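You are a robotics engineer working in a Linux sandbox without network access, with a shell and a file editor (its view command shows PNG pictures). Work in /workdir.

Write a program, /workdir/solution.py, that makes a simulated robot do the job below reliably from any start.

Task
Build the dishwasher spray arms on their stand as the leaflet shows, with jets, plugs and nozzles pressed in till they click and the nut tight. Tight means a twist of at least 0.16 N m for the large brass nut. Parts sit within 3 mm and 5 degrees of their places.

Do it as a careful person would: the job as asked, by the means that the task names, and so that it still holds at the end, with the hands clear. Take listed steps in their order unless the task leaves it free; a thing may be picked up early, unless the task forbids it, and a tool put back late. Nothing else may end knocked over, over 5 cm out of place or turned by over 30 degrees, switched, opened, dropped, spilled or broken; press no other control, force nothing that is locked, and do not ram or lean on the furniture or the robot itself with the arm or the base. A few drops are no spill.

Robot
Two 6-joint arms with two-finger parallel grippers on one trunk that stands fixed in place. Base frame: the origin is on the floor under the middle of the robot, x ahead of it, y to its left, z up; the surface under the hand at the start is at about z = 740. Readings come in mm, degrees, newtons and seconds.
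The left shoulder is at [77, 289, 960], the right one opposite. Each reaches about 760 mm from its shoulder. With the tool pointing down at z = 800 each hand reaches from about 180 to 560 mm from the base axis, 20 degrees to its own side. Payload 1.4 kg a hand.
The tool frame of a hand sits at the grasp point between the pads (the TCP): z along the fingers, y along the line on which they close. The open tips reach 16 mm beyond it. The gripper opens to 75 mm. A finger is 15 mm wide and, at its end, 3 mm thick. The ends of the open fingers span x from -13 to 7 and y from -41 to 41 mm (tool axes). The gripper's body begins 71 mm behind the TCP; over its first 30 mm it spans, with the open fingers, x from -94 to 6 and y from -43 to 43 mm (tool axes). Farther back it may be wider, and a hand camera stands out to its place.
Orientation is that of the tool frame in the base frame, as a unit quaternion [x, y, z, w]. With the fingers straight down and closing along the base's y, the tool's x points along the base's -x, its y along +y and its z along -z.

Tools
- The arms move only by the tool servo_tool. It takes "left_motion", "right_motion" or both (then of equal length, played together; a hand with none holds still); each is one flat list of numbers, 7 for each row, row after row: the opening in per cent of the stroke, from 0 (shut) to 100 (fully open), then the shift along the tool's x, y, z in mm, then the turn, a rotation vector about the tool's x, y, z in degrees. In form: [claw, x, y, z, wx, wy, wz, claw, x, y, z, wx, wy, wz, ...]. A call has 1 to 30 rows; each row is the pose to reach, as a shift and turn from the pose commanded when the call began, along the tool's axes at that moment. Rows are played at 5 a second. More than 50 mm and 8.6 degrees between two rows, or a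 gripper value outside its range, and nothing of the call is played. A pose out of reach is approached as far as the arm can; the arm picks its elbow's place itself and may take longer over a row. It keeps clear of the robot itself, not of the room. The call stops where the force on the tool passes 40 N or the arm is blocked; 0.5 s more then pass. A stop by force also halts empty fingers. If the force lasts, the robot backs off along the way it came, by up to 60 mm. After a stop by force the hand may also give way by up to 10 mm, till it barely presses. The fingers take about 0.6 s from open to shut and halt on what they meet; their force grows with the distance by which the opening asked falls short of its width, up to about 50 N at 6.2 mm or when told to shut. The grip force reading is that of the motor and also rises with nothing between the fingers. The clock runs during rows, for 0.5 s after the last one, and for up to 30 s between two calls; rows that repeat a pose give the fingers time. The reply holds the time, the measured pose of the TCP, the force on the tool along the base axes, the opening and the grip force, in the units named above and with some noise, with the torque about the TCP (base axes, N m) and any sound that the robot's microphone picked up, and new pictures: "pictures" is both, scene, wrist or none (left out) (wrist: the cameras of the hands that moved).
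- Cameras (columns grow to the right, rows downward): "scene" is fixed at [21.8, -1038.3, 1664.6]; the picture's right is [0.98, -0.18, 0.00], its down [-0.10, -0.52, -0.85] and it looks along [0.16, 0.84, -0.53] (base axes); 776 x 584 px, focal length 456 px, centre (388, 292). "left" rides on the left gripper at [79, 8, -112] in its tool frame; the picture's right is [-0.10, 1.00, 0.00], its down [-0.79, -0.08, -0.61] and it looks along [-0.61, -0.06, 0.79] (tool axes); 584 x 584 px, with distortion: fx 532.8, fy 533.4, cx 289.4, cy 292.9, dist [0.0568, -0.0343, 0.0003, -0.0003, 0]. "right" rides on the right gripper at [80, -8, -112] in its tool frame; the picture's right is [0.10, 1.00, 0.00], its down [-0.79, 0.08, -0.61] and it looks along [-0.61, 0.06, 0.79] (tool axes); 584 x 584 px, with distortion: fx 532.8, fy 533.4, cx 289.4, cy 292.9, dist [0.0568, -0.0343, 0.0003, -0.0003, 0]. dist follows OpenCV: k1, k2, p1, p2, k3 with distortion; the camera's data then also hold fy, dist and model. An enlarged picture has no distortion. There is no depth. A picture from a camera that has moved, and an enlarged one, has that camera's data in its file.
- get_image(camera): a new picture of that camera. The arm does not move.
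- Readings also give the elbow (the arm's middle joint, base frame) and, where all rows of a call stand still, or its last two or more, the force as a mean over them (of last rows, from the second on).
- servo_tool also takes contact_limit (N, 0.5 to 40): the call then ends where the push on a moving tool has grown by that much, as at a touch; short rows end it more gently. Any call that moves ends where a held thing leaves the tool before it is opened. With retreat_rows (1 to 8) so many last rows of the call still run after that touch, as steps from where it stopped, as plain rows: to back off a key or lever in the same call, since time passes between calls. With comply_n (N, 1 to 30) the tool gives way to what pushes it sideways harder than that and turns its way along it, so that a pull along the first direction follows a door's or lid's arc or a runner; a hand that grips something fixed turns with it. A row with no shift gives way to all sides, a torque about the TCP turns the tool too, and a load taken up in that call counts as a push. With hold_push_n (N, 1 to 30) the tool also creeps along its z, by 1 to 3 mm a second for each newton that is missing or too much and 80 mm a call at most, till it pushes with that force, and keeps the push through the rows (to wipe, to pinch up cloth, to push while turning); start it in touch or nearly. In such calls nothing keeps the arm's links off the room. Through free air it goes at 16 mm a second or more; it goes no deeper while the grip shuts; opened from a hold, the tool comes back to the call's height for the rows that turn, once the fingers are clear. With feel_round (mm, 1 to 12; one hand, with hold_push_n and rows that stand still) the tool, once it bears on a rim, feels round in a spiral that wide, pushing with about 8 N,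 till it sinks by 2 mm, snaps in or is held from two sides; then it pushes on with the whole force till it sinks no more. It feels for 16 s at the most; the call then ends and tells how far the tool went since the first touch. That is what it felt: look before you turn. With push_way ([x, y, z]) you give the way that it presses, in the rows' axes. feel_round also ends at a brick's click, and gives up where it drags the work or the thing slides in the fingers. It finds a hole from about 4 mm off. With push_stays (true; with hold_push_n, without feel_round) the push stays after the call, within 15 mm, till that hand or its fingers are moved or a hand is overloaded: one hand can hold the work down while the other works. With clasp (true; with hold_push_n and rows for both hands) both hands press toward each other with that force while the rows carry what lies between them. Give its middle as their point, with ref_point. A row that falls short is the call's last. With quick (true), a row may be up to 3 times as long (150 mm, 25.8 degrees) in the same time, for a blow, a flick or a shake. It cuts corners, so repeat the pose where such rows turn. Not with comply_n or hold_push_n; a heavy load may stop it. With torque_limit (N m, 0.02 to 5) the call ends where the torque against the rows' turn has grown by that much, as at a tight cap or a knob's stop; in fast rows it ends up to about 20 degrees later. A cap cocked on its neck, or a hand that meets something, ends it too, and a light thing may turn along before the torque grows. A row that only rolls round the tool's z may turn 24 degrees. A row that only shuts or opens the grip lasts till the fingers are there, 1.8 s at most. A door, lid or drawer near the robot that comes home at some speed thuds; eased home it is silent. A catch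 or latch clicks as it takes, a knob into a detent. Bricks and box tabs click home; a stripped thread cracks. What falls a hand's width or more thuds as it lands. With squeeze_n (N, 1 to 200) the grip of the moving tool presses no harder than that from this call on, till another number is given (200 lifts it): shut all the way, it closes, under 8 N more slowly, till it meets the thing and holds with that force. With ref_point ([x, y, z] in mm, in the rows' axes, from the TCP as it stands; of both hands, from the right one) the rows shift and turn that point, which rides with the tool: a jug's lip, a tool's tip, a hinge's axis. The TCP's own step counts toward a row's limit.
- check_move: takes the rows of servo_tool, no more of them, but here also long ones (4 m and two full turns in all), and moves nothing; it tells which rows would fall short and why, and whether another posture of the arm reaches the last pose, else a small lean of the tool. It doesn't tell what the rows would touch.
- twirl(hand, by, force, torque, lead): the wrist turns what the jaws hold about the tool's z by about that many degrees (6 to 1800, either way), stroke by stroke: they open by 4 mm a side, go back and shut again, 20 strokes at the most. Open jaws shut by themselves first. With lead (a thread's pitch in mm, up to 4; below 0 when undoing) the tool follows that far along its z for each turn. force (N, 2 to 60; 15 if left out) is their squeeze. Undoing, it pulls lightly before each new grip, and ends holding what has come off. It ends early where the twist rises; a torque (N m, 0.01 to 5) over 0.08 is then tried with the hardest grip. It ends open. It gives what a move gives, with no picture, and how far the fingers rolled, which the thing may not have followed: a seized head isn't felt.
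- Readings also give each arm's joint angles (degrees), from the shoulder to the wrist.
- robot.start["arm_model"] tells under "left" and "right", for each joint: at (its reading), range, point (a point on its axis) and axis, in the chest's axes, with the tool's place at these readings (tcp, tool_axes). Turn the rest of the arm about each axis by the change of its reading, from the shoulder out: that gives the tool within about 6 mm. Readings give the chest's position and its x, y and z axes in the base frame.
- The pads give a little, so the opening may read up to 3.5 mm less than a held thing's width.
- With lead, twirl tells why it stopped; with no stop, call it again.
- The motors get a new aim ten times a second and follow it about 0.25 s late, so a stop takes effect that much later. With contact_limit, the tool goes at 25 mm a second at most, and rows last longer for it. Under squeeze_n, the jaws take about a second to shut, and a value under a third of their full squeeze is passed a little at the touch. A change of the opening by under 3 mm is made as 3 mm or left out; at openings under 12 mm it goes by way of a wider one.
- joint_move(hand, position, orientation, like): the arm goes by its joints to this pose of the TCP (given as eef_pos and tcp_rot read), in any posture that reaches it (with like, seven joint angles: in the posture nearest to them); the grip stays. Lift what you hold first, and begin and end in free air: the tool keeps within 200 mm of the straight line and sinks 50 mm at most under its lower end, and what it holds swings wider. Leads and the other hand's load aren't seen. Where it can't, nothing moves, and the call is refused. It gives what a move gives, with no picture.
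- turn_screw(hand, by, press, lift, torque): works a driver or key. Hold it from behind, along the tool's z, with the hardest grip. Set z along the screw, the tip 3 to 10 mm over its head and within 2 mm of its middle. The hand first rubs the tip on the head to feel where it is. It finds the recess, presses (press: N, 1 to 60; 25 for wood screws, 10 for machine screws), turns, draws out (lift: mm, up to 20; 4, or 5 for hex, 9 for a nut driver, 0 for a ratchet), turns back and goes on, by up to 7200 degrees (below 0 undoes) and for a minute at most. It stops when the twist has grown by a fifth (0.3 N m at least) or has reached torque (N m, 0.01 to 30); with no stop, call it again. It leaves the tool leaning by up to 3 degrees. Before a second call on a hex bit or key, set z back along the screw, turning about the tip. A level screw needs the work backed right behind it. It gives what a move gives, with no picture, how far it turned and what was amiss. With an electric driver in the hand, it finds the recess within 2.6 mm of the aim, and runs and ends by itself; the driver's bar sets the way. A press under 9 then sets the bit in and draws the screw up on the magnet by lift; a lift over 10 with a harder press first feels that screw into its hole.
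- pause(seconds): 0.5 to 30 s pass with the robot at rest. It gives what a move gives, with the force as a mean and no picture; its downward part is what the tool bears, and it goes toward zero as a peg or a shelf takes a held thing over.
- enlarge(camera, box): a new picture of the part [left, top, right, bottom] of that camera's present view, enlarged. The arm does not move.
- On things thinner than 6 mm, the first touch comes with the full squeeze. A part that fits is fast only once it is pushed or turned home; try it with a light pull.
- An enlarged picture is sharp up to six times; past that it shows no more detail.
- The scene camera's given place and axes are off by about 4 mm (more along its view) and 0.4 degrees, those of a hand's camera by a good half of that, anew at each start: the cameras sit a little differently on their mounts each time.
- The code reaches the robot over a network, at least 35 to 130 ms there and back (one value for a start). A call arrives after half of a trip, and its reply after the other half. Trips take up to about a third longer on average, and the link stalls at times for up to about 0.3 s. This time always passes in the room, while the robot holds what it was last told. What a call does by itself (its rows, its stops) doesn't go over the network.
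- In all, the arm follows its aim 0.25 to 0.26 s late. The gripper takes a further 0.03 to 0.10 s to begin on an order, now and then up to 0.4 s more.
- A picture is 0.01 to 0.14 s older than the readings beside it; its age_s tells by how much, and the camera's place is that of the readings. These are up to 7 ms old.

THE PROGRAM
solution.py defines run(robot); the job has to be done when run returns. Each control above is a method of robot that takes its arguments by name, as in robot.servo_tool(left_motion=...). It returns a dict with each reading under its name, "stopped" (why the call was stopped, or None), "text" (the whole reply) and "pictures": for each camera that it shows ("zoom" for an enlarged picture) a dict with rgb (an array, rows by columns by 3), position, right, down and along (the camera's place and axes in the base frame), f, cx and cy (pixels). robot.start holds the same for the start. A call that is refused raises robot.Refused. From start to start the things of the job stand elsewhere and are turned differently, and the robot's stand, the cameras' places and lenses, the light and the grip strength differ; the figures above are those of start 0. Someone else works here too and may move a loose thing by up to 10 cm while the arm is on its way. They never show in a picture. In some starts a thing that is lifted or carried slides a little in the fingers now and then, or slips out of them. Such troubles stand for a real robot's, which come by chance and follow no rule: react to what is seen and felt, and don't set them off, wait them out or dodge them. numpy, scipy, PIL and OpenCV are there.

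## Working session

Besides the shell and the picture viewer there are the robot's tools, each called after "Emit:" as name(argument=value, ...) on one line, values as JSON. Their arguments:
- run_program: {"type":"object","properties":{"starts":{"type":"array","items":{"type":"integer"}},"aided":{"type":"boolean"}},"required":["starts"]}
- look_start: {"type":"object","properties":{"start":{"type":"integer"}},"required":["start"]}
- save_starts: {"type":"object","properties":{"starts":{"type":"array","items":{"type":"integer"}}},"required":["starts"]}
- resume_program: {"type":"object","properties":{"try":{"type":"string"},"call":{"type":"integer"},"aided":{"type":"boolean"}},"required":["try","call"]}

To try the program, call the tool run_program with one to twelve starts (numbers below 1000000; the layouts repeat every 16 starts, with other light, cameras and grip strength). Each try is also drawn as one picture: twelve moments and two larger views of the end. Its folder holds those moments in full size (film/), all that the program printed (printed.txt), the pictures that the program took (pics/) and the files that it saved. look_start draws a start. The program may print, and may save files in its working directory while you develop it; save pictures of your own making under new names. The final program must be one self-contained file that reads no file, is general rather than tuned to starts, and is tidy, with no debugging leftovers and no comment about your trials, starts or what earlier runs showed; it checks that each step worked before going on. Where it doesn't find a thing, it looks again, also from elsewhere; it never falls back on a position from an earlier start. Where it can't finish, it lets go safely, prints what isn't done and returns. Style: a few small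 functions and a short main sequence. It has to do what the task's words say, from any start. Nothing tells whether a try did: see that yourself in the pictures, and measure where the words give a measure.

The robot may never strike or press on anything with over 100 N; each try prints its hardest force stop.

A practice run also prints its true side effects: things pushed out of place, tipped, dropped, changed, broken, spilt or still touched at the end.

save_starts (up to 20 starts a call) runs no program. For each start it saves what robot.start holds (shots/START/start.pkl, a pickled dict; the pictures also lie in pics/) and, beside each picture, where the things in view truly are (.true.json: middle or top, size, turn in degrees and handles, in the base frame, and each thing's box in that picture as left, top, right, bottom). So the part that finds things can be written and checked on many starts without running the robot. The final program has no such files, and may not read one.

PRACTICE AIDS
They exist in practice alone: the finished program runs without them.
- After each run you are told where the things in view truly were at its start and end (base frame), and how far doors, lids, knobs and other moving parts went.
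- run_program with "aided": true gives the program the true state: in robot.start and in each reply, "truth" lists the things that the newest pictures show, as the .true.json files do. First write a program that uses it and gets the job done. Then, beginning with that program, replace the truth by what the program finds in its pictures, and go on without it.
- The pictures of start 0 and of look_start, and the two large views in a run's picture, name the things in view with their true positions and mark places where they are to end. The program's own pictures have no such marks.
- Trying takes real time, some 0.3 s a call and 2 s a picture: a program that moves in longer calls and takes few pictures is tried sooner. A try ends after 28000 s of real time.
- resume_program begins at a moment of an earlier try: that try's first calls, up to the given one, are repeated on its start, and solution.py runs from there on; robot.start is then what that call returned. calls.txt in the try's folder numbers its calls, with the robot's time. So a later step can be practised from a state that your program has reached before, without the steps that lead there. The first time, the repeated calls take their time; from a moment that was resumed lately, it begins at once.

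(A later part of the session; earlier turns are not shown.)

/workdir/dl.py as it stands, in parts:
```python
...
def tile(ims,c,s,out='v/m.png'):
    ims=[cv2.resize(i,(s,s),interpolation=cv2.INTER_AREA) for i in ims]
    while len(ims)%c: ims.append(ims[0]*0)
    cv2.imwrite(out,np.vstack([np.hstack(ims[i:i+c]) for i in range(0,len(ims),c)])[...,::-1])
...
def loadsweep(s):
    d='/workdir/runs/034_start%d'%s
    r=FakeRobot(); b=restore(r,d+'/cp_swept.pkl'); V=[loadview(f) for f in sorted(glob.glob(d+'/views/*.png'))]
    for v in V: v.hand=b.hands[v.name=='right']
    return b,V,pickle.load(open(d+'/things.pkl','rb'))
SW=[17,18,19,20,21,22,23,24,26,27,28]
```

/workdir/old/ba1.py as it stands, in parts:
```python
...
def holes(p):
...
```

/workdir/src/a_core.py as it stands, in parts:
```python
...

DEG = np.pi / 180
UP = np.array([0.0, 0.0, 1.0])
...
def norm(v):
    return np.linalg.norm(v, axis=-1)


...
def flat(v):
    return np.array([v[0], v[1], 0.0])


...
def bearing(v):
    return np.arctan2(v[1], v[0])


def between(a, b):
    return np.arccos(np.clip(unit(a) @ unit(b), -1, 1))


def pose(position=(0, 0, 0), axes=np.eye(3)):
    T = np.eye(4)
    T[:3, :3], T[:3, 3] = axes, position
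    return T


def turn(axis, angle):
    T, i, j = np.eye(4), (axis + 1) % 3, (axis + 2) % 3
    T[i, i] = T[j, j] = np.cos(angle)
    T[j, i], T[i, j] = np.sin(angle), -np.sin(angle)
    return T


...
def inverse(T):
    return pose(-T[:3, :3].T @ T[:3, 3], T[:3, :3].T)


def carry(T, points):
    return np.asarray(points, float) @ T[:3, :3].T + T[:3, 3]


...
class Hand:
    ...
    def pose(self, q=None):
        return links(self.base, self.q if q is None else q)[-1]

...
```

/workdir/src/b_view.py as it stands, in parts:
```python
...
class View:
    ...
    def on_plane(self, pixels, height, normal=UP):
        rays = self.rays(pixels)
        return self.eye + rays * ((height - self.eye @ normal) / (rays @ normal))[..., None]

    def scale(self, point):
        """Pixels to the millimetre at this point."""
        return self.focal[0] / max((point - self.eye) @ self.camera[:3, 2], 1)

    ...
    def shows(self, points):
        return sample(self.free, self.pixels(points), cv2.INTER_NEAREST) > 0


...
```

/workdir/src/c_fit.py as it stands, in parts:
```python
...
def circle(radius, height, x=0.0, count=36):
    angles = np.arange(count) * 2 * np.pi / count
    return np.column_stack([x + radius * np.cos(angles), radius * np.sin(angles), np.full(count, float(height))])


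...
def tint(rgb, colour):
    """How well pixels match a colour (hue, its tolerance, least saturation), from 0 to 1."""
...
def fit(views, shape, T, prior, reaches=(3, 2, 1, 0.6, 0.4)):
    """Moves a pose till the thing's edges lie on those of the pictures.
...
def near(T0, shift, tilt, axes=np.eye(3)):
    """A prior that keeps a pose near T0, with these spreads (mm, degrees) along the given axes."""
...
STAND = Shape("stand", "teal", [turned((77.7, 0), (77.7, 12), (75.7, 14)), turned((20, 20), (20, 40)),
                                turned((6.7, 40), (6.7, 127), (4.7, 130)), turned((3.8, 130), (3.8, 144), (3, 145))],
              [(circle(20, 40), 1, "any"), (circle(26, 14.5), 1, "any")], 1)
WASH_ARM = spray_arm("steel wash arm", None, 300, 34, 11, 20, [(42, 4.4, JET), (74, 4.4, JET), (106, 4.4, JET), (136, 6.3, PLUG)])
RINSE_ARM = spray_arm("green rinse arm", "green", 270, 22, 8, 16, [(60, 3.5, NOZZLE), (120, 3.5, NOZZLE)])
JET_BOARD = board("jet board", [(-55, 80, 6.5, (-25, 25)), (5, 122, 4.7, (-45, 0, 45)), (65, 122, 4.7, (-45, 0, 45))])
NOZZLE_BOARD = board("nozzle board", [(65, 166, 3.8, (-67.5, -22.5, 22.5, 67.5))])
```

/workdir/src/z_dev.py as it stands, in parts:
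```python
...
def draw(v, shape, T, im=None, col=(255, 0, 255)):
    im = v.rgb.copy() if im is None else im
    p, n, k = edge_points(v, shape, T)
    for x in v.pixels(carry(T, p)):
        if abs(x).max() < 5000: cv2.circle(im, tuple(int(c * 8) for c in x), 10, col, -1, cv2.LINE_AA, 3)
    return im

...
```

```bash
cd /workdir; sed -i 's/^DEG = np.pi \/ 180/cv2.setNumThreads(1)\n\nDEG = np.pi \/ 180/' src/a_core.py; cat > src/e_find.py <<'E'


# ---------------------------------------------------------------- finding things

def cheapest(way):
    return way[0]


def patches(mask):
    """The middle (pixels), the area and the longer side of each connected patch of a mask."""
    _, _, stats, middles = cv2.connectedComponentsWithStats(np.uint8(mask))
    return middles[1:], stats[1:, 4], stats[1:, 2:4].max(1, initial=0)


def colour_mask(view, colour):
    return (tint(view.smooth, colour) > 0.5) & (view.free > 0)


def marks(view, colour):
    """Pixels of this colour; with no colour, the middles of small dark holes."""
    if colour:
        return np.argwhere(colour_mask(view, colour)[::2, ::2])[:, ::-1] * 2
    grey = view.smooth.mean(2)
    middles, areas, sides = patches((grey < 0.62 * cv2.morphologyEx(grey, cv2.MORPH_CLOSE, np.ones((27, 27)))) * view.free)
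    return middles[(areas > 12) & (sides < 26) & (areas > 0.3 * sides ** 2)]


def matches(clouds, pattern, yaws):
    """Level poses at which a pattern of points best covers some clouds of points on the table."""
    corner, score = np.array([-80, -900]), 0
    for cloud in clouds:
        counts = np.histogram2d(*((cloud[:, :2] - corner) / 2.5).T, (450, 720), ((-0.5, 449.5), (-0.5, 719.5)))[0]
        score += cv2.dilate(np.float32(counts > 0), np.ones((3, 3)))
    score, found = cv2.GaussianBlur(np.sqrt(score), (0, 0), 1), []
    for yaw in yaws:
        total = sum(score[i:i + 290, j:j + 560] for i, j in np.rint(carry(turn(2, yaw), pattern)[:, :2] / 2.5 + 80).astype(int))
        cell = np.unravel_index(total.argmax(), total.shape)
        found.append((-total.max(), pose(flat(corner + 2.5 * np.add(cell, 80))) @ turn(2, yaw)))
    found.sort(key=cheapest)
    best = []
    for total, T in found:
        if total < 0.75 * found[0][0] and all(norm((T - S)[:3, 3]) > 15 or T[:3, 0] @ S[:3, 0] < 0.9 for S in best):
            best.append(T)
    return best[:4]


def find_fixture(views, shape, height, unclaimed):
    """The pose of a large thing whose origin lies at this height, and how well it fits."""
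    if shape.colour:
        pattern = circle(62, 14, count=24) if shape is STAND else np.array([(x, 0, 4) for x in np.r_[-130:-19:10, 20:131:10]])
    else:
        pattern = np.array([loop.mean(0) for loop, _, kind in shape.rims if kind == "hole" and norm(loop[0] - loop.mean(0)) < 8])
    clouds = [view.on_plane(marks(view, shape.colour), height + pattern[0, 2]) for view in views]
    yaws = [0] if shape is STAND else np.arange(0, 180 if shape.holes else 360, 1.5) * DEG
    fits = []
    for T in matches([cloud[unclaimed(cloud)] for cloud in clouds], pattern, yaws):
        T = pose(UP * height) @ T
        best = sorted(views, key=lambda view: -view.shows(carry(T, pattern)).sum() * view.scale(T[:3, 3]))[:3]
        best = [view for view in best if view.shows(carry(T, pattern)).mean() > 0.3]
        for roll in (0, 28, -28) if shape is RINSE_ARM else (0,):
            start, tilt = T @ turn(0, roll * DEG), (12, 1, 3) if shape is RINSE_ARM else (0.1, 0.1, 3)
            prior = near(start, (8, 8, 1.5 if shape.holes else 0.1), tilt, T[:3, :3])
            fits.append(fit(best, shape, start, prior, (10, 6, 3, 1.5) if shape.colour else (4, 2.5, 1.5)) if best else (T, 0))
    return max(fits, key=lambda found: found[1], default=(None, 0))
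E
cat > t.py <<'E'
from dl import *
NAMES={STAND:'stand',WASH_ARM:'wash arm',RINSE_ARM:'rinse arm',JET_BOARD:'jet board',NOZZLE_BOARD:'nozzle board'}
res={}; ims=[]
for s in SW[:int(sys.argv[1])]:
    b,V,tr_=loadsweep(s); t0=time.time()
    for W in (V[:12],):
        out=[]; found=[]
        def unclaimed(P):
            ok=carry(inverse(b.leaflet.T),P)[:,2]<-10
            for sh,T in found: ok&=(abs(carry(inverse(T),P))>abs(sh.cloud).max(0))[:,:2].any(1)
            return ok
        for sh,z in ((STAND,740),(WASH_ARM,765),(RINSE_ARM,762),(JET_BOARD,740),(NOZZLE_BOARD,740)):
            T,sc=find_fixture(W,sh,z,unclaimed); t=[t for t in tr_ if NAMES[sh] in t['name']]
            if T is None: out.append('NONE'); continue
            res[s,sh.name]=T; found.append((sh,T))
            out.append('%s %d r%d %.2f|'%((T[:2,3]-(t[0]['centre'][:2] if t else 0)).round().astype(int),(bearing(T[:3,0])/DEG-(t[0]['yaw'] if t else 0)+90)%180-90 if sh is not STAND else 0,between(T[:3,2],UP)/DEG,sc))
        print(s,*out,'%.0fs'%((time.time()-t0)),flush=True)
        if s==17:
            for v in W:
                im=v.rgb.copy(); im[colour_mask(v,'teal')]=(0,255,255)
                for p in marks(v,None): cv2.circle(im,tuple(p.astype(int)),4,(255,0,0),-1)
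                for sh,T in found: draw(v,sh,T,im)
                ims.append(im)
            tile([ims[i] for i in (0,1,2,5,6,11)],3,520)
pickle.dump(res,open('fix.pkl','wb'))
E
timeout 200 python t.py 11
```

```text
17 [ -5 -15] 0 r0 0.14| [ 1 -2] 0 r0 0.47| [-7  1] -5 r26 0.24| [-3  0] 0 r0 0.50| [-4 -3] 0 r0 0.42| 3s
18 [  4 -14] 0 r0 0.13| [ 2 -1] 0 r0 0.55| [ 1 -2] 0 r22 0.51| [-4 -2] 0 r0 0.41| [-4 -1] 0 r0 0.43| 2s
19 [-4 11] 0 r0 0.17| [ 2 -1] 0 r0 0.50| [-4  0] -3 r17 0.28| [-5  0] 0 r0 0.36| [-3  0] 0 r0 0.29| 2s
20 [ -4 -13] 0 r0 0.14| [ 1 -1] 0 r0 0.61| [-11  -2] 0 r53 0.24| [464 229] -89 r0 0.32| [ 488 -340] -89 r0 0.23| 2s
21 [ 6 14] 0 r0 0.11| [ 2 -1] 0 r0 0.70| [-3  0] -4 r24 0.27| [414 287] 86 r0 0.49| [ 430 -293] -88 r0 0.34| 3s
22 [ -1 -14] 0 r0 0.09| [0 1] 0 r0 0.70| [0 1] 0 r2 0.76| [407 430] -87 r0 0.46| [ 415 -149] -89 r0 0.36| 3s
23 [-15  -8] 0 r0 0.13| [ 1 -1] 0 r0 0.72| [-5 -3] -3 r11 0.27| [407 274] 84 r0 0.54| [ 412 -292] 86 r0 0.44| 3s
24 [-11 -13] 0 r0 0.12| [1 2] 0 r0 0.50| [-3  3] -5 r6 0.24| [-5  1] 0 r0 0.38| [-7 -1] 0 r0 0.39| 3s
26 [-3 14] 0 r0 0.14| [ 1 -1] 0 r0 0.46| [2 1] 0 r8 0.55| [-3  0] 0 r0 0.38| [-4  1] 0 r0 0.37| 3s
27 [  2 -14] 0 r0 0.11| [ 1 -2] 0 r0 0.50| [ 1 -2] 0 r8 0.65| [409 224] -86 r0 0.57| [ 419 -349] -88 r0 0.49| 3s
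28 [ 6 15] 0 r0 0.16| [1 2] 0 r0 0.72| [-4  3] -4 r19 0.26| [-5  3] 0 r0 0.36| [-4  4] 0 r0 0.30| 3s
```

View /workdir/v/m.png

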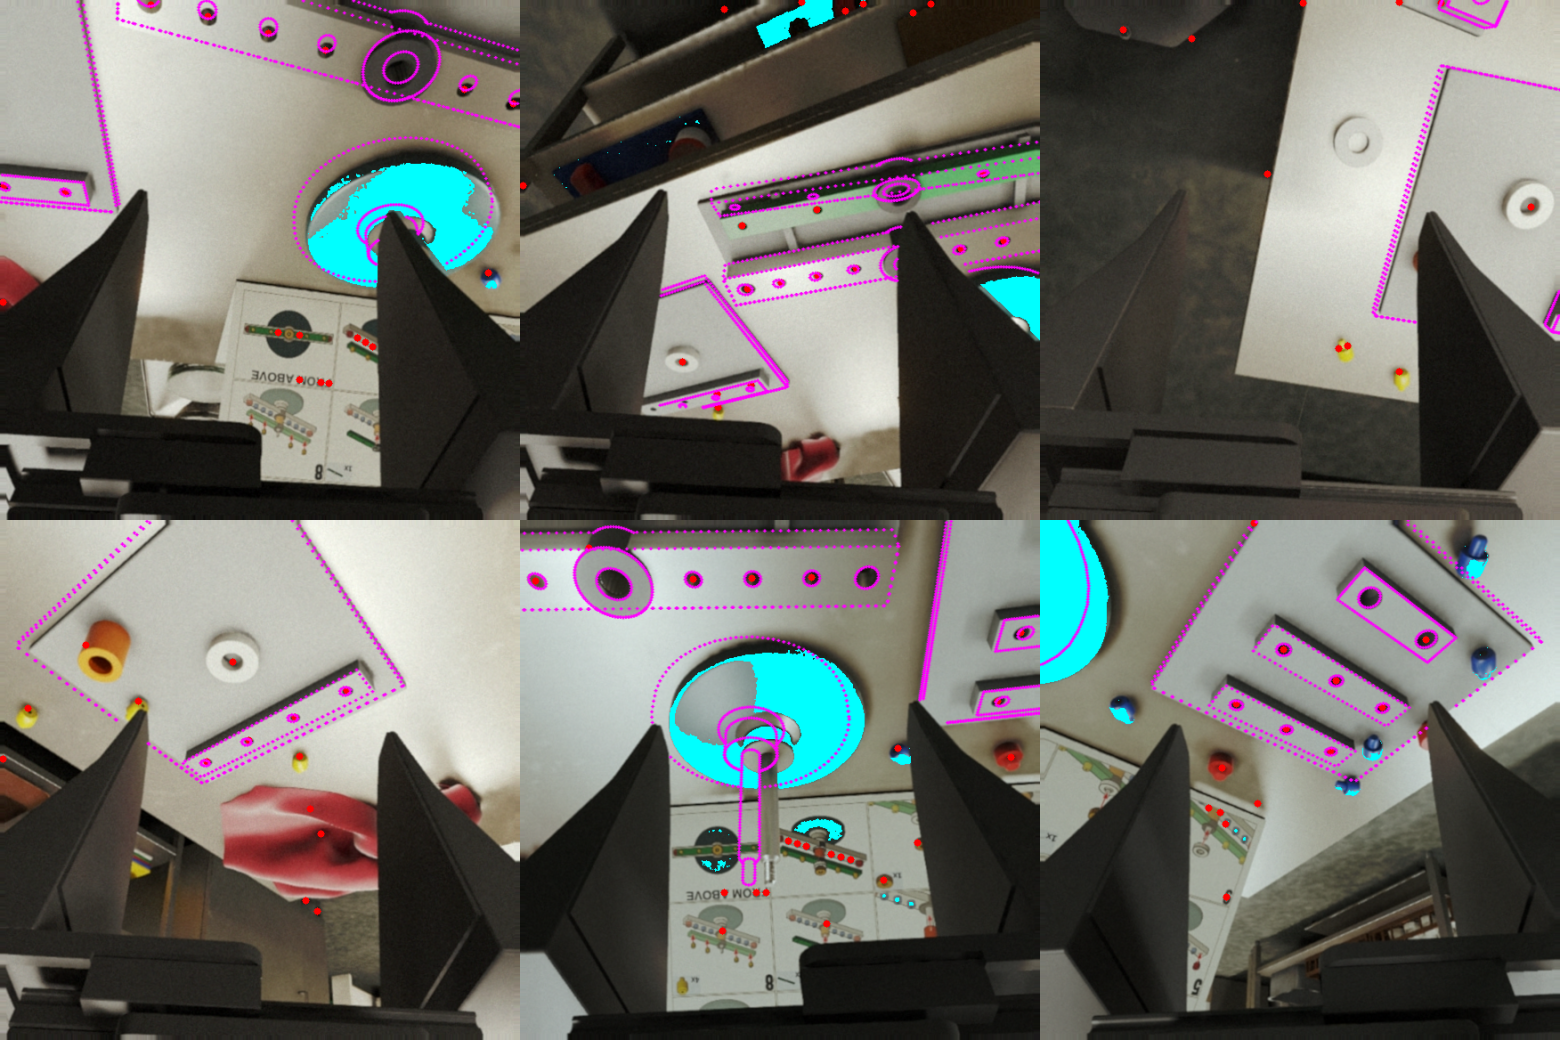

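```bash
cd /workdir; ls; wc -l src/*.py old/*.py; cat mk.sh; cat src/a_core.py
```

```text
__pycache__
an16.py
an17.py
an17.txt
cmd.py
dl.py
fits.pkl
fix.pkl
kin.py
lg.py
mk.sh
model.pkl
montage.py
old
ov.py
pics
runs
sh.py
shots
solution.py
src
start0
t.py
v
   346 src/a_core.py
   139 src/b_view.py
   222 src/c_fit.py
    95 src/d_world.py
    64 src/e_find.py
    68 src/f_bench.py
    12 src/x1.py
    76 src/z_dev.py
    29 old/an1.py
    19 old/an10.py
    24 old/an11.py
    23 old/an12.py
    34 old/an13.py
    29 old/an14.py
    18 old/an15.py
    24 old/an2.py
    12 old/an3.py
    24 old/an4.py
    40 old/an5.py
    43 old/an6.py
    15 old/an7.py
    28 old/an8.py
    24 old/an9.py
    55 old/ba1.py
    45 old/ba2.py
    41 old/devbase.py
    99 old/dv.py
    20 old/e1.py
    44 old/e2.py
    42 old/e3.py
   126 old/e_skill.py
    22 old/fr.py
     7 old/t.py
    72 old/x1.py
    53 old/x2.py
    25 old/x3.py
    21 old/x4.py
    38 old/x5.py
    84 old/x6.py
    22 old/x7.py
    30 old/x8.py
    65 old/x9.py
  2319 total
#!/bin/bash
cd /workdir; cat src/[a-w]_*.py src/z_dev.py $(for x in "$@"; do echo src/$x.py; done) > solution.py; python -m py_compile solution.py
"""Builds the dishwasher spray arms on their stand, in the order of the leaflet.

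Lengths are in mm, angles in radians, and poses are 4 x 4 matrices in the base frame.
"""
import itertools

import cv2
import numpy as np
from scipy.spatial.transform import Rotation

cv2.setNumThreads(1)

DEG = np.pi / 180
UP = np.array([0.0, 0.0, 1.0])
TABLE = 740.0


class Trouble(Exception):
    """A step did not work out."""


class Stopped(Trouble):
    """The robot ended a move early."""


# ---------------------------------------------------------------- geometry

def norm(v):
    return np.linalg.norm(v, axis=-1)


def unit(v):
    v = np.asarray(v, float)
    return v / np.maximum(norm(v), 1e-9)[..., None]


def flat(v):
    return np.array([v[0], v[1], 0.0])


def heading(angle):
    return np.array([np.cos(angle), np.sin(angle), 0.0])


def bearing(v):
    return np.arctan2(v[1], v[0])


def between(a, b):
    return np.arccos(np.clip(unit(a) @ unit(b), -1, 1))


def pose(position=(0, 0, 0), axes=np.eye(3)):
    T = np.eye(4)
    T[:3, :3], T[:3, 3] = axes, position
    return T


def turn(axis, angle):
    T, i, j = np.eye(4), (axis + 1) % 3, (axis + 2) % 3
    T[i, i] = T[j, j] = np.cos(angle)
    T[j, i], T[i, j] = np.sin(angle), -np.sin(angle)
    return T


def twist(v):
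    return pose(v[:3], cv2.Rodrigues(np.array(v[3:6], float))[0])


def rotvec(T):
    return Rotation.from_matrix(T[:3, :3]).as_rotvec()


def inverse(T):
    return pose(-T[:3, :3].T @ T[:3, 3], T[:3, :3].T)


def carry(T, points):
    return np.asarray(points, float) @ T[:3, :3].T + T[:3, 3]


def frame(position, z, x=(1, 0.01, 0.02)):
    """The pose with this z axis, and with its x axis as near to x as can be."""
    z = unit(z)
    y = unit(np.cross(z, x))
    return pose(position, np.column_stack([np.cross(y, z), y, z]))


def leaning(azimuth, lean, side=0.0):
    """Tool axes for fingers that point down and lean out toward the azimuth, camera behind."""
    return turn(2, azimuth) @ turn(0, side) @ turn(1, np.pi - lean)


def placed(axes, point, target):
    """The tool pose with these axes that brings a point of the tool to the target."""
    return pose(target - axes[:3, :3] @ point, axes[:3, :3])


def solve_squares(errors, x, outlier, rounds=5):
    """Least squares that give little weight to errors beyond `outlier`."""
    for _ in range(rounds):
        now = errors(x)
        weights = (1 + (now / outlier) ** 2) ** -0.5
        J = np.array([errors(x + nudge) - now for nudge in np.eye(len(x)) * 1e-4]).T / 1e-4
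        x = x - np.linalg.lstsq(J * weights[:, None], now * weights, rcond=None)[0]
    errors(x)
    return x


# ---------------------------------------------------------------- the arms

JOINT_AXES = (2, 1, 1, 1, 2, 0)
LINKS = (pose((20, 0, 0)), pose((0, 0, 264)), pose((245, 0, 60)), pose((74, 0, 0)), pose(),
         pose((166.3, 0, -44)) @ turn(1, np.pi / 2))
LIMITS = np.array([[-110, -60, -50, -82, -80, -113], [110, 100, 76, 82, 80, 113]]) * DEG
STIFFNESS = np.array([80, 80, 80, 10, 10, 10]) * 1000.0     # N mm per radian
SAG = np.array([0, 0.1, 0, 0.39, 0.42, 0.09]) * DEG / 100   # unread bending for each mm of the hand's lever
PLAY = np.array([0.195, 0.085, 0.035, 0.14, 0.19, 0.09]) * DEG
TIP = np.array([7.0, 0.0, 13.7])                            # corner of the shut fingertips
STROKE = 75.0


def links(base, q):
    """The frames of the six joints and of the tool."""
    frames = [pose(base)]
    for axis, angle, link in zip(JOINT_AXES, q, LINKS):
        frames.append(frames[-1] @ turn(axis, angle) @ link)
    return frames


def joints_for(base, T):
    """The joint angles that give this tool pose; None where it is too far away."""
    wrist = carry(T, (-44, 0, -166.3)) - base
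    yaw = bearing(wrist)
    R = turn(2, -yaw) @ T
    side, pitch = np.arcsin(np.clip(R[1, 2], -1, 1)), np.arctan2(-R[2, 2], R[0, 2])
    rest = (turn(1, pitch) @ turn(2, side)).T @ R
    r, z = norm(wrist[:2]) - 20 - 74 * np.cos(pitch), wrist[2] + 74 * np.sin(pitch)
    upper, fore = 264, np.hypot(245, 60)
    cosine = (r * r + z * z - upper ** 2 - fore ** 2) / (2 * upper * fore)
    if abs(cosine) > 1:
        return None
    bend = np.arccos(cosine)
    shoulder = np.arctan2(r, z) - np.arctan2(fore * np.sin(bend), upper + fore * cosine)
    elbow = bend - np.arctan2(245, 60)
    return np.array([yaw, shoulder, elbow, pitch - shoulder - elbow, side, np.arctan2(rest[2, 1], rest[1, 1])])


def camera_pose(picture):
    return frame(picture["position"], picture["along"], picture["right"])


class Hand:
    """One arm, steered joint by joint, so that the joints' friction can be made up for."""

    def __init__(self, robot, name):
        self.robot, self.name, self.side = robot, name, 1 if name == "left" else -1
        model = robot.start["arm_model"][name]
        chest = np.array(robot.start["chest position"]) * UP
        self.origin = self.base = flat(model["point"][0]) + chest.round(-1)
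        axes = np.array(model["tool_axes"])
        tool = frame(np.array(model["tcp"]) + self.base * UP, axes[2], axes[0])
        self.given_mount = inverse(tool) @ camera_pose(robot.start["pictures"][name])
        self.mount, self.lens = self.given_mount, robot.start["pictures"][name]
        self.offsets = np.zeros(6)          # true joint angles less their readings
        self.slack = np.zeros(6)            # where each joint lies in its play, from -1 to 1
        self.friction = np.ones((2, 6))     # learnt factors on the dead bands, backward and forward
        self.gap, self.squeeze, self.sounds, self.load = STROKE, 200, "", None
        self.read = None
        self.take(robot.start)
        self.aim = self.read.copy()

    def take(self, reply):
        a = np.array(reply[self.name + "_joint angles"]) * DEG
        q = np.array([-self.side * a[0], a[1], a[3] - np.pi / 2, a[4],
                      self.side * (a[5] - np.pi / 2), -self.side * a[6]])
        miss = reply[self.name + "_eef_pos"] - links(self.origin, q)[-1][:3, 3]
        J = self.jacobian(q)[:3]
        read = q + J.T @ np.linalg.solve(J @ J.T + 5000 * np.eye(3), miss)
        if self.read is not None:
            self.slack = np.clip(self.slack - (read - self.read) / PLAY, -1, 1)
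        self.read, self.opening, self.reply = read, reply[self.name + "_opening"], reply

    def bend(self, read, slack):
        """What the hand's weight and the gears' play add to the joints' readings."""
        levers = -self.jacobian(read, (-35, 0, -105))[2]
        loaded = np.tanh(levers / 23) * (0, 0, 0, 0.8, 0.8, 0.8)
        return SAG * levers + PLAY * (loaded + (1 - abs(loaded)) * slack)

    @property
    def q(self):
        return self.read + self.offsets + self.bend(self.read, self.slack)

    def pose(self, q=None):
        return links(self.base, self.q if q is None else q)[-1]

    def where(self, point):
        return carry(self.pose(), point)

    def jacobian(self, q, point=(0, 0, 0)):
        frames = np.array(links(self.base, q))
        axes = frames[np.arange(6), :3, JOINT_AXES]
        return np.vstack([np.cross(axes, carry(frames[6], point) - frames[:6, :3, 3]).T, axes.T])

    def solve(self, T, margin=0.0):
        q = joints_for(self.base, T)
        return q if q is not None and self.leeway(q).min() >= margin else None

    def leeway(self, q):
        return np.minimum(q - self.offsets - LIMITS[0], LIMITS[1] - q + self.offsets)

    def strain(self, q):
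        """Grows as the joints near their limits and as the arm stretches out."""
        return np.sum(np.exp(-self.leeway(q) / (7 * DEG))) + np.exp((q[2] + 55 * DEG) / (-7 * DEG))

    def band(self, q, ways):
        """How far the aim has to lead each joint before it moves the given way."""
        reach = norm((links(self.base, q)[3][:3, 3] - self.base)[:2])
        width = np.array([0.33, 0.25 + 0.0036 * reach, 0.95, 1.2, 1.0, 0.75]) * DEG
        return ways * width * np.where(ways > 0, self.friction[1], self.friction[0])

    def play(self, aims):
        """Sends the motors along these aims (as joint readings), in rows that are short enough."""
        aims = list(aims)
        while aims:
            origin, rows = inverse(self.pose(self.aim)), [np.zeros(6)]
            while aims and len(rows) <= 30 and norm(rows[-1][3:]) < 160:
                for share in 0.8 ** np.arange(30):
                    step = origin @ self.pose(self.aim + (aims[0] - self.aim) * share)
                    row = np.r_[step[:3, 3], rotvec(step) / DEG]
                    if norm((row - rows[-1])[:3]) < 46 and norm((row - rows[-1])[3:]) < 8.2:
                        break
                rows.append(row)
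                self.aim = aims.pop(0) if share == 1 else self.aim + (aims[0] - self.aim) * share
            motion = [float(x) for row in rows[1:] for x in (self.gap / STROKE * 100, *row)]
            self.take(self.robot.servo_tool(**{self.name + "_motion": motion}, squeeze_n=self.squeeze))
            self.sounds += str(self.reply.get("heard", ""))
            if self.reply["stopped"]:
                self.aim = self.read.copy()
                raise Stopped(f"the {self.name} arm was {self.reply['stopped']}")

    def follow(self, path, lead=0.9):
        """Moves along a list of true joint angles, with the aim led by the friction."""
        before, slack, ways, aims = self.q, self.slack, np.zeros(6), []
        for start, end in zip([before] + list(path), path):
            ways = np.where(abs(end - start) > 0.06 * DEG, np.sign(end - start), ways)
            slack = np.clip(slack - (end - start) / (0.2 * DEG), -1, 1)
            aims.append(end - self.offsets - self.bend(end - self.offsets, slack) + lead * self.band(end, ways))
        self.play(aims + aims[-1:])
        self.slack = np.where(np.ptp([before, *path], axis=0) > 1.5 * DEG, slack, self.slack)
        if len(path) > 2:
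            lag = (self.aim - self.read) / (self.band(self.q, ways) + 1e-9)
            for j in np.nonzero((ways * (path[-1] - path[max(-5, -len(path))]) > 1.5 * DEG) & (abs(lag - 1) < 0.6))[0]:
                self.friction[int(ways[j] > 0), j] *= 1 + 0.15 * (lag[j] - 1)

    def sweep(self, goal, start=None, pace=40):
        """A path that is straight in the joints and eases out at its end."""
        start = self.q if start is None else start
        speeds = self.jacobian((start + goal) / 2) @ (goal - start)
        count = int(max(norm(speeds[:3]) / pace, norm(speeds[3:]) / (7 * DEG))) + 1
        shares = [*np.arange(1, count) / count, 1 - 0.4 / count, 1 - 0.1 / count, 1]
        return [start + (goal - start) * share for share in shares]

    def line(self, T, start=None, pace=12):
        """A path on which the tool goes straight to this pose; None if it cannot."""
        begin = self.pose(start)
        step, spin = T[:3, 3] - begin[:3, 3], rotvec(inverse(begin) @ T)
        count = int(max(norm(step) / pace, norm(spin) / (5 * DEG))) + 2
        path = [self.solve(pose(step * share) @ begin @ twist([0, 0, 0, *spin * share]), -3 * DEG)
                for share in np.arange(1, count + 1) / count]
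        return None if any(q is None for q in path) else path

    def slide(self, shift, pace=12):
        path = self.line(pose(shift) @ self.pose(), pace=pace)
        if path is None:
            raise Trouble("out of reach")
        self.follow(path)

    def grip(self, gap, squeeze=None, rows=5):
        self.gap, self.squeeze = min(gap, STROKE), squeeze or self.squeeze
        self.play([self.read.copy()] * rows)

    def arc(self, point):
        """The way in which a point of the tool sinks when only the shoulder turns."""
        return unit(self.jacobian(self.q, point)[:3, 1])

    def settle(self, T, point, within=0.5, free=None, slack=2.0, angle=1.5 * DEG, tries=10):
        """Creeps till a point of the tool is where T puts it, moving as few joints as will do.

        Along the direction `free` the point may be off by `slack`. Gives the distance that is left.
        """
        weights = np.diag([1.0] * 3 + [0.6 * within / angle] * 3)
        if free is not None:
            weights[:3, :3] -= (1 - 0.7 * within / slack) * np.outer(free, free)
        choices = np.array(list(itertools.product((0, 1), repeat=6))[1:])
        pushing = np.zeros(6)
        for attempt in range(tries + 1):
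            now = self.pose()
            miss = weights @ np.r_[carry(T, point) - carry(now, point), rotvec(T @ inverse(now))]
            if max(norm(miss[:3]), 0.6 * norm(miss[3:])) < within or attempt == tries:
                return norm(miss[:3])
            J = weights @ self.jacobian(self.q, point)
            masked = J * choices[:, None, :]
            steps = np.linalg.pinv(masked) @ miss * choices
            scatter = (norm(J.T) * np.where(pushing, 0.07, 0.12) * DEG) ** 2
            step = steps[np.argmin(norm(miss - steps @ J.T) ** 2 + choices @ scatter)]
            ways, before = np.sign(step), self.read
            step += self.bend(before, self.slack) - self.bend(before, np.where(ways, -ways, self.slack))
            fresh = before + 0.8 * (step + self.band(self.q, ways))
            onward = self.aim + ways * np.maximum(0.8 * abs(step), 0.09 * DEG)
            lead = np.where(ways == pushing, onward, fresh) - before
            resting = np.clip(self.aim - before, *(self.band(self.q, np.full(6, s * 0.4)) for s in (-1, 1)))
            bound = abs(step) + 1.7 * abs(self.band(self.q, ways))
            self.play([before + np.where(ways == 0, resting, np.clip(lead, -bound, bound))])
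            pushing = ways

    def sink(self, point, depth):
        """Lowers a point of the tool by the shoulder alone, with a force of a few newtons at most."""
        start, lever = self.read, -self.jacobian(self.q, point)[2, 1]
        shoulder = np.eye(6)[1]
        lead = self.band(self.q, shoulder)
        self.play([start + lead * 0.8] + [start + lead + shoulder * depth / lever * s for s in (0.4, 0.7, 1, 1)])

    def push(self, point, force, travel=1.0, rows=4):
        """Presses with this force at a point of the tool, which may move on by `travel`."""
        J = self.jacobian(self.q, point)
        step = np.linalg.solve(J, np.r_[unit(force), 0, 0, 0])
        lead = self.band(self.q, np.clip(step / (0.03 * DEG), -1, 1)) * 0.7 + step * travel
        goal = self.read + lead + J[:3].T @ force / STIFFNESS
        self.play([self.aim + (goal - self.aim) * min(1, (i + 1) / rows) for i in range(rows + 1)])

    def picture(self, box=None):
        if box is None:
            return View(self, self.robot.get_image(camera=self.name)["pictures"][self.name])
        return View(self, self.robot.enlarge(camera=self.name, box=[int(x) for x in box])["pictures"]["zoom"])

    def close_up(self, points):
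        """An enlarged picture that shows these points."""
        local = carry(inverse(self.pose() @ self.mount), points)
        pixels = local[:, :2] / np.maximum(local[:, 2:], 1) * self.lens["f"] + (self.lens["cx"], self.lens["cy"])
        size = self.lens["rgb"].shape[0]
        half = np.clip(np.ptp(pixels, axis=0).max() / 2, size / 11, size / 2 - 1)
        middle = np.clip((pixels.min(0) + pixels.max(0)) / 2, half, size - half)
        return self.picture([*(middle - half), *(middle + half)])
```

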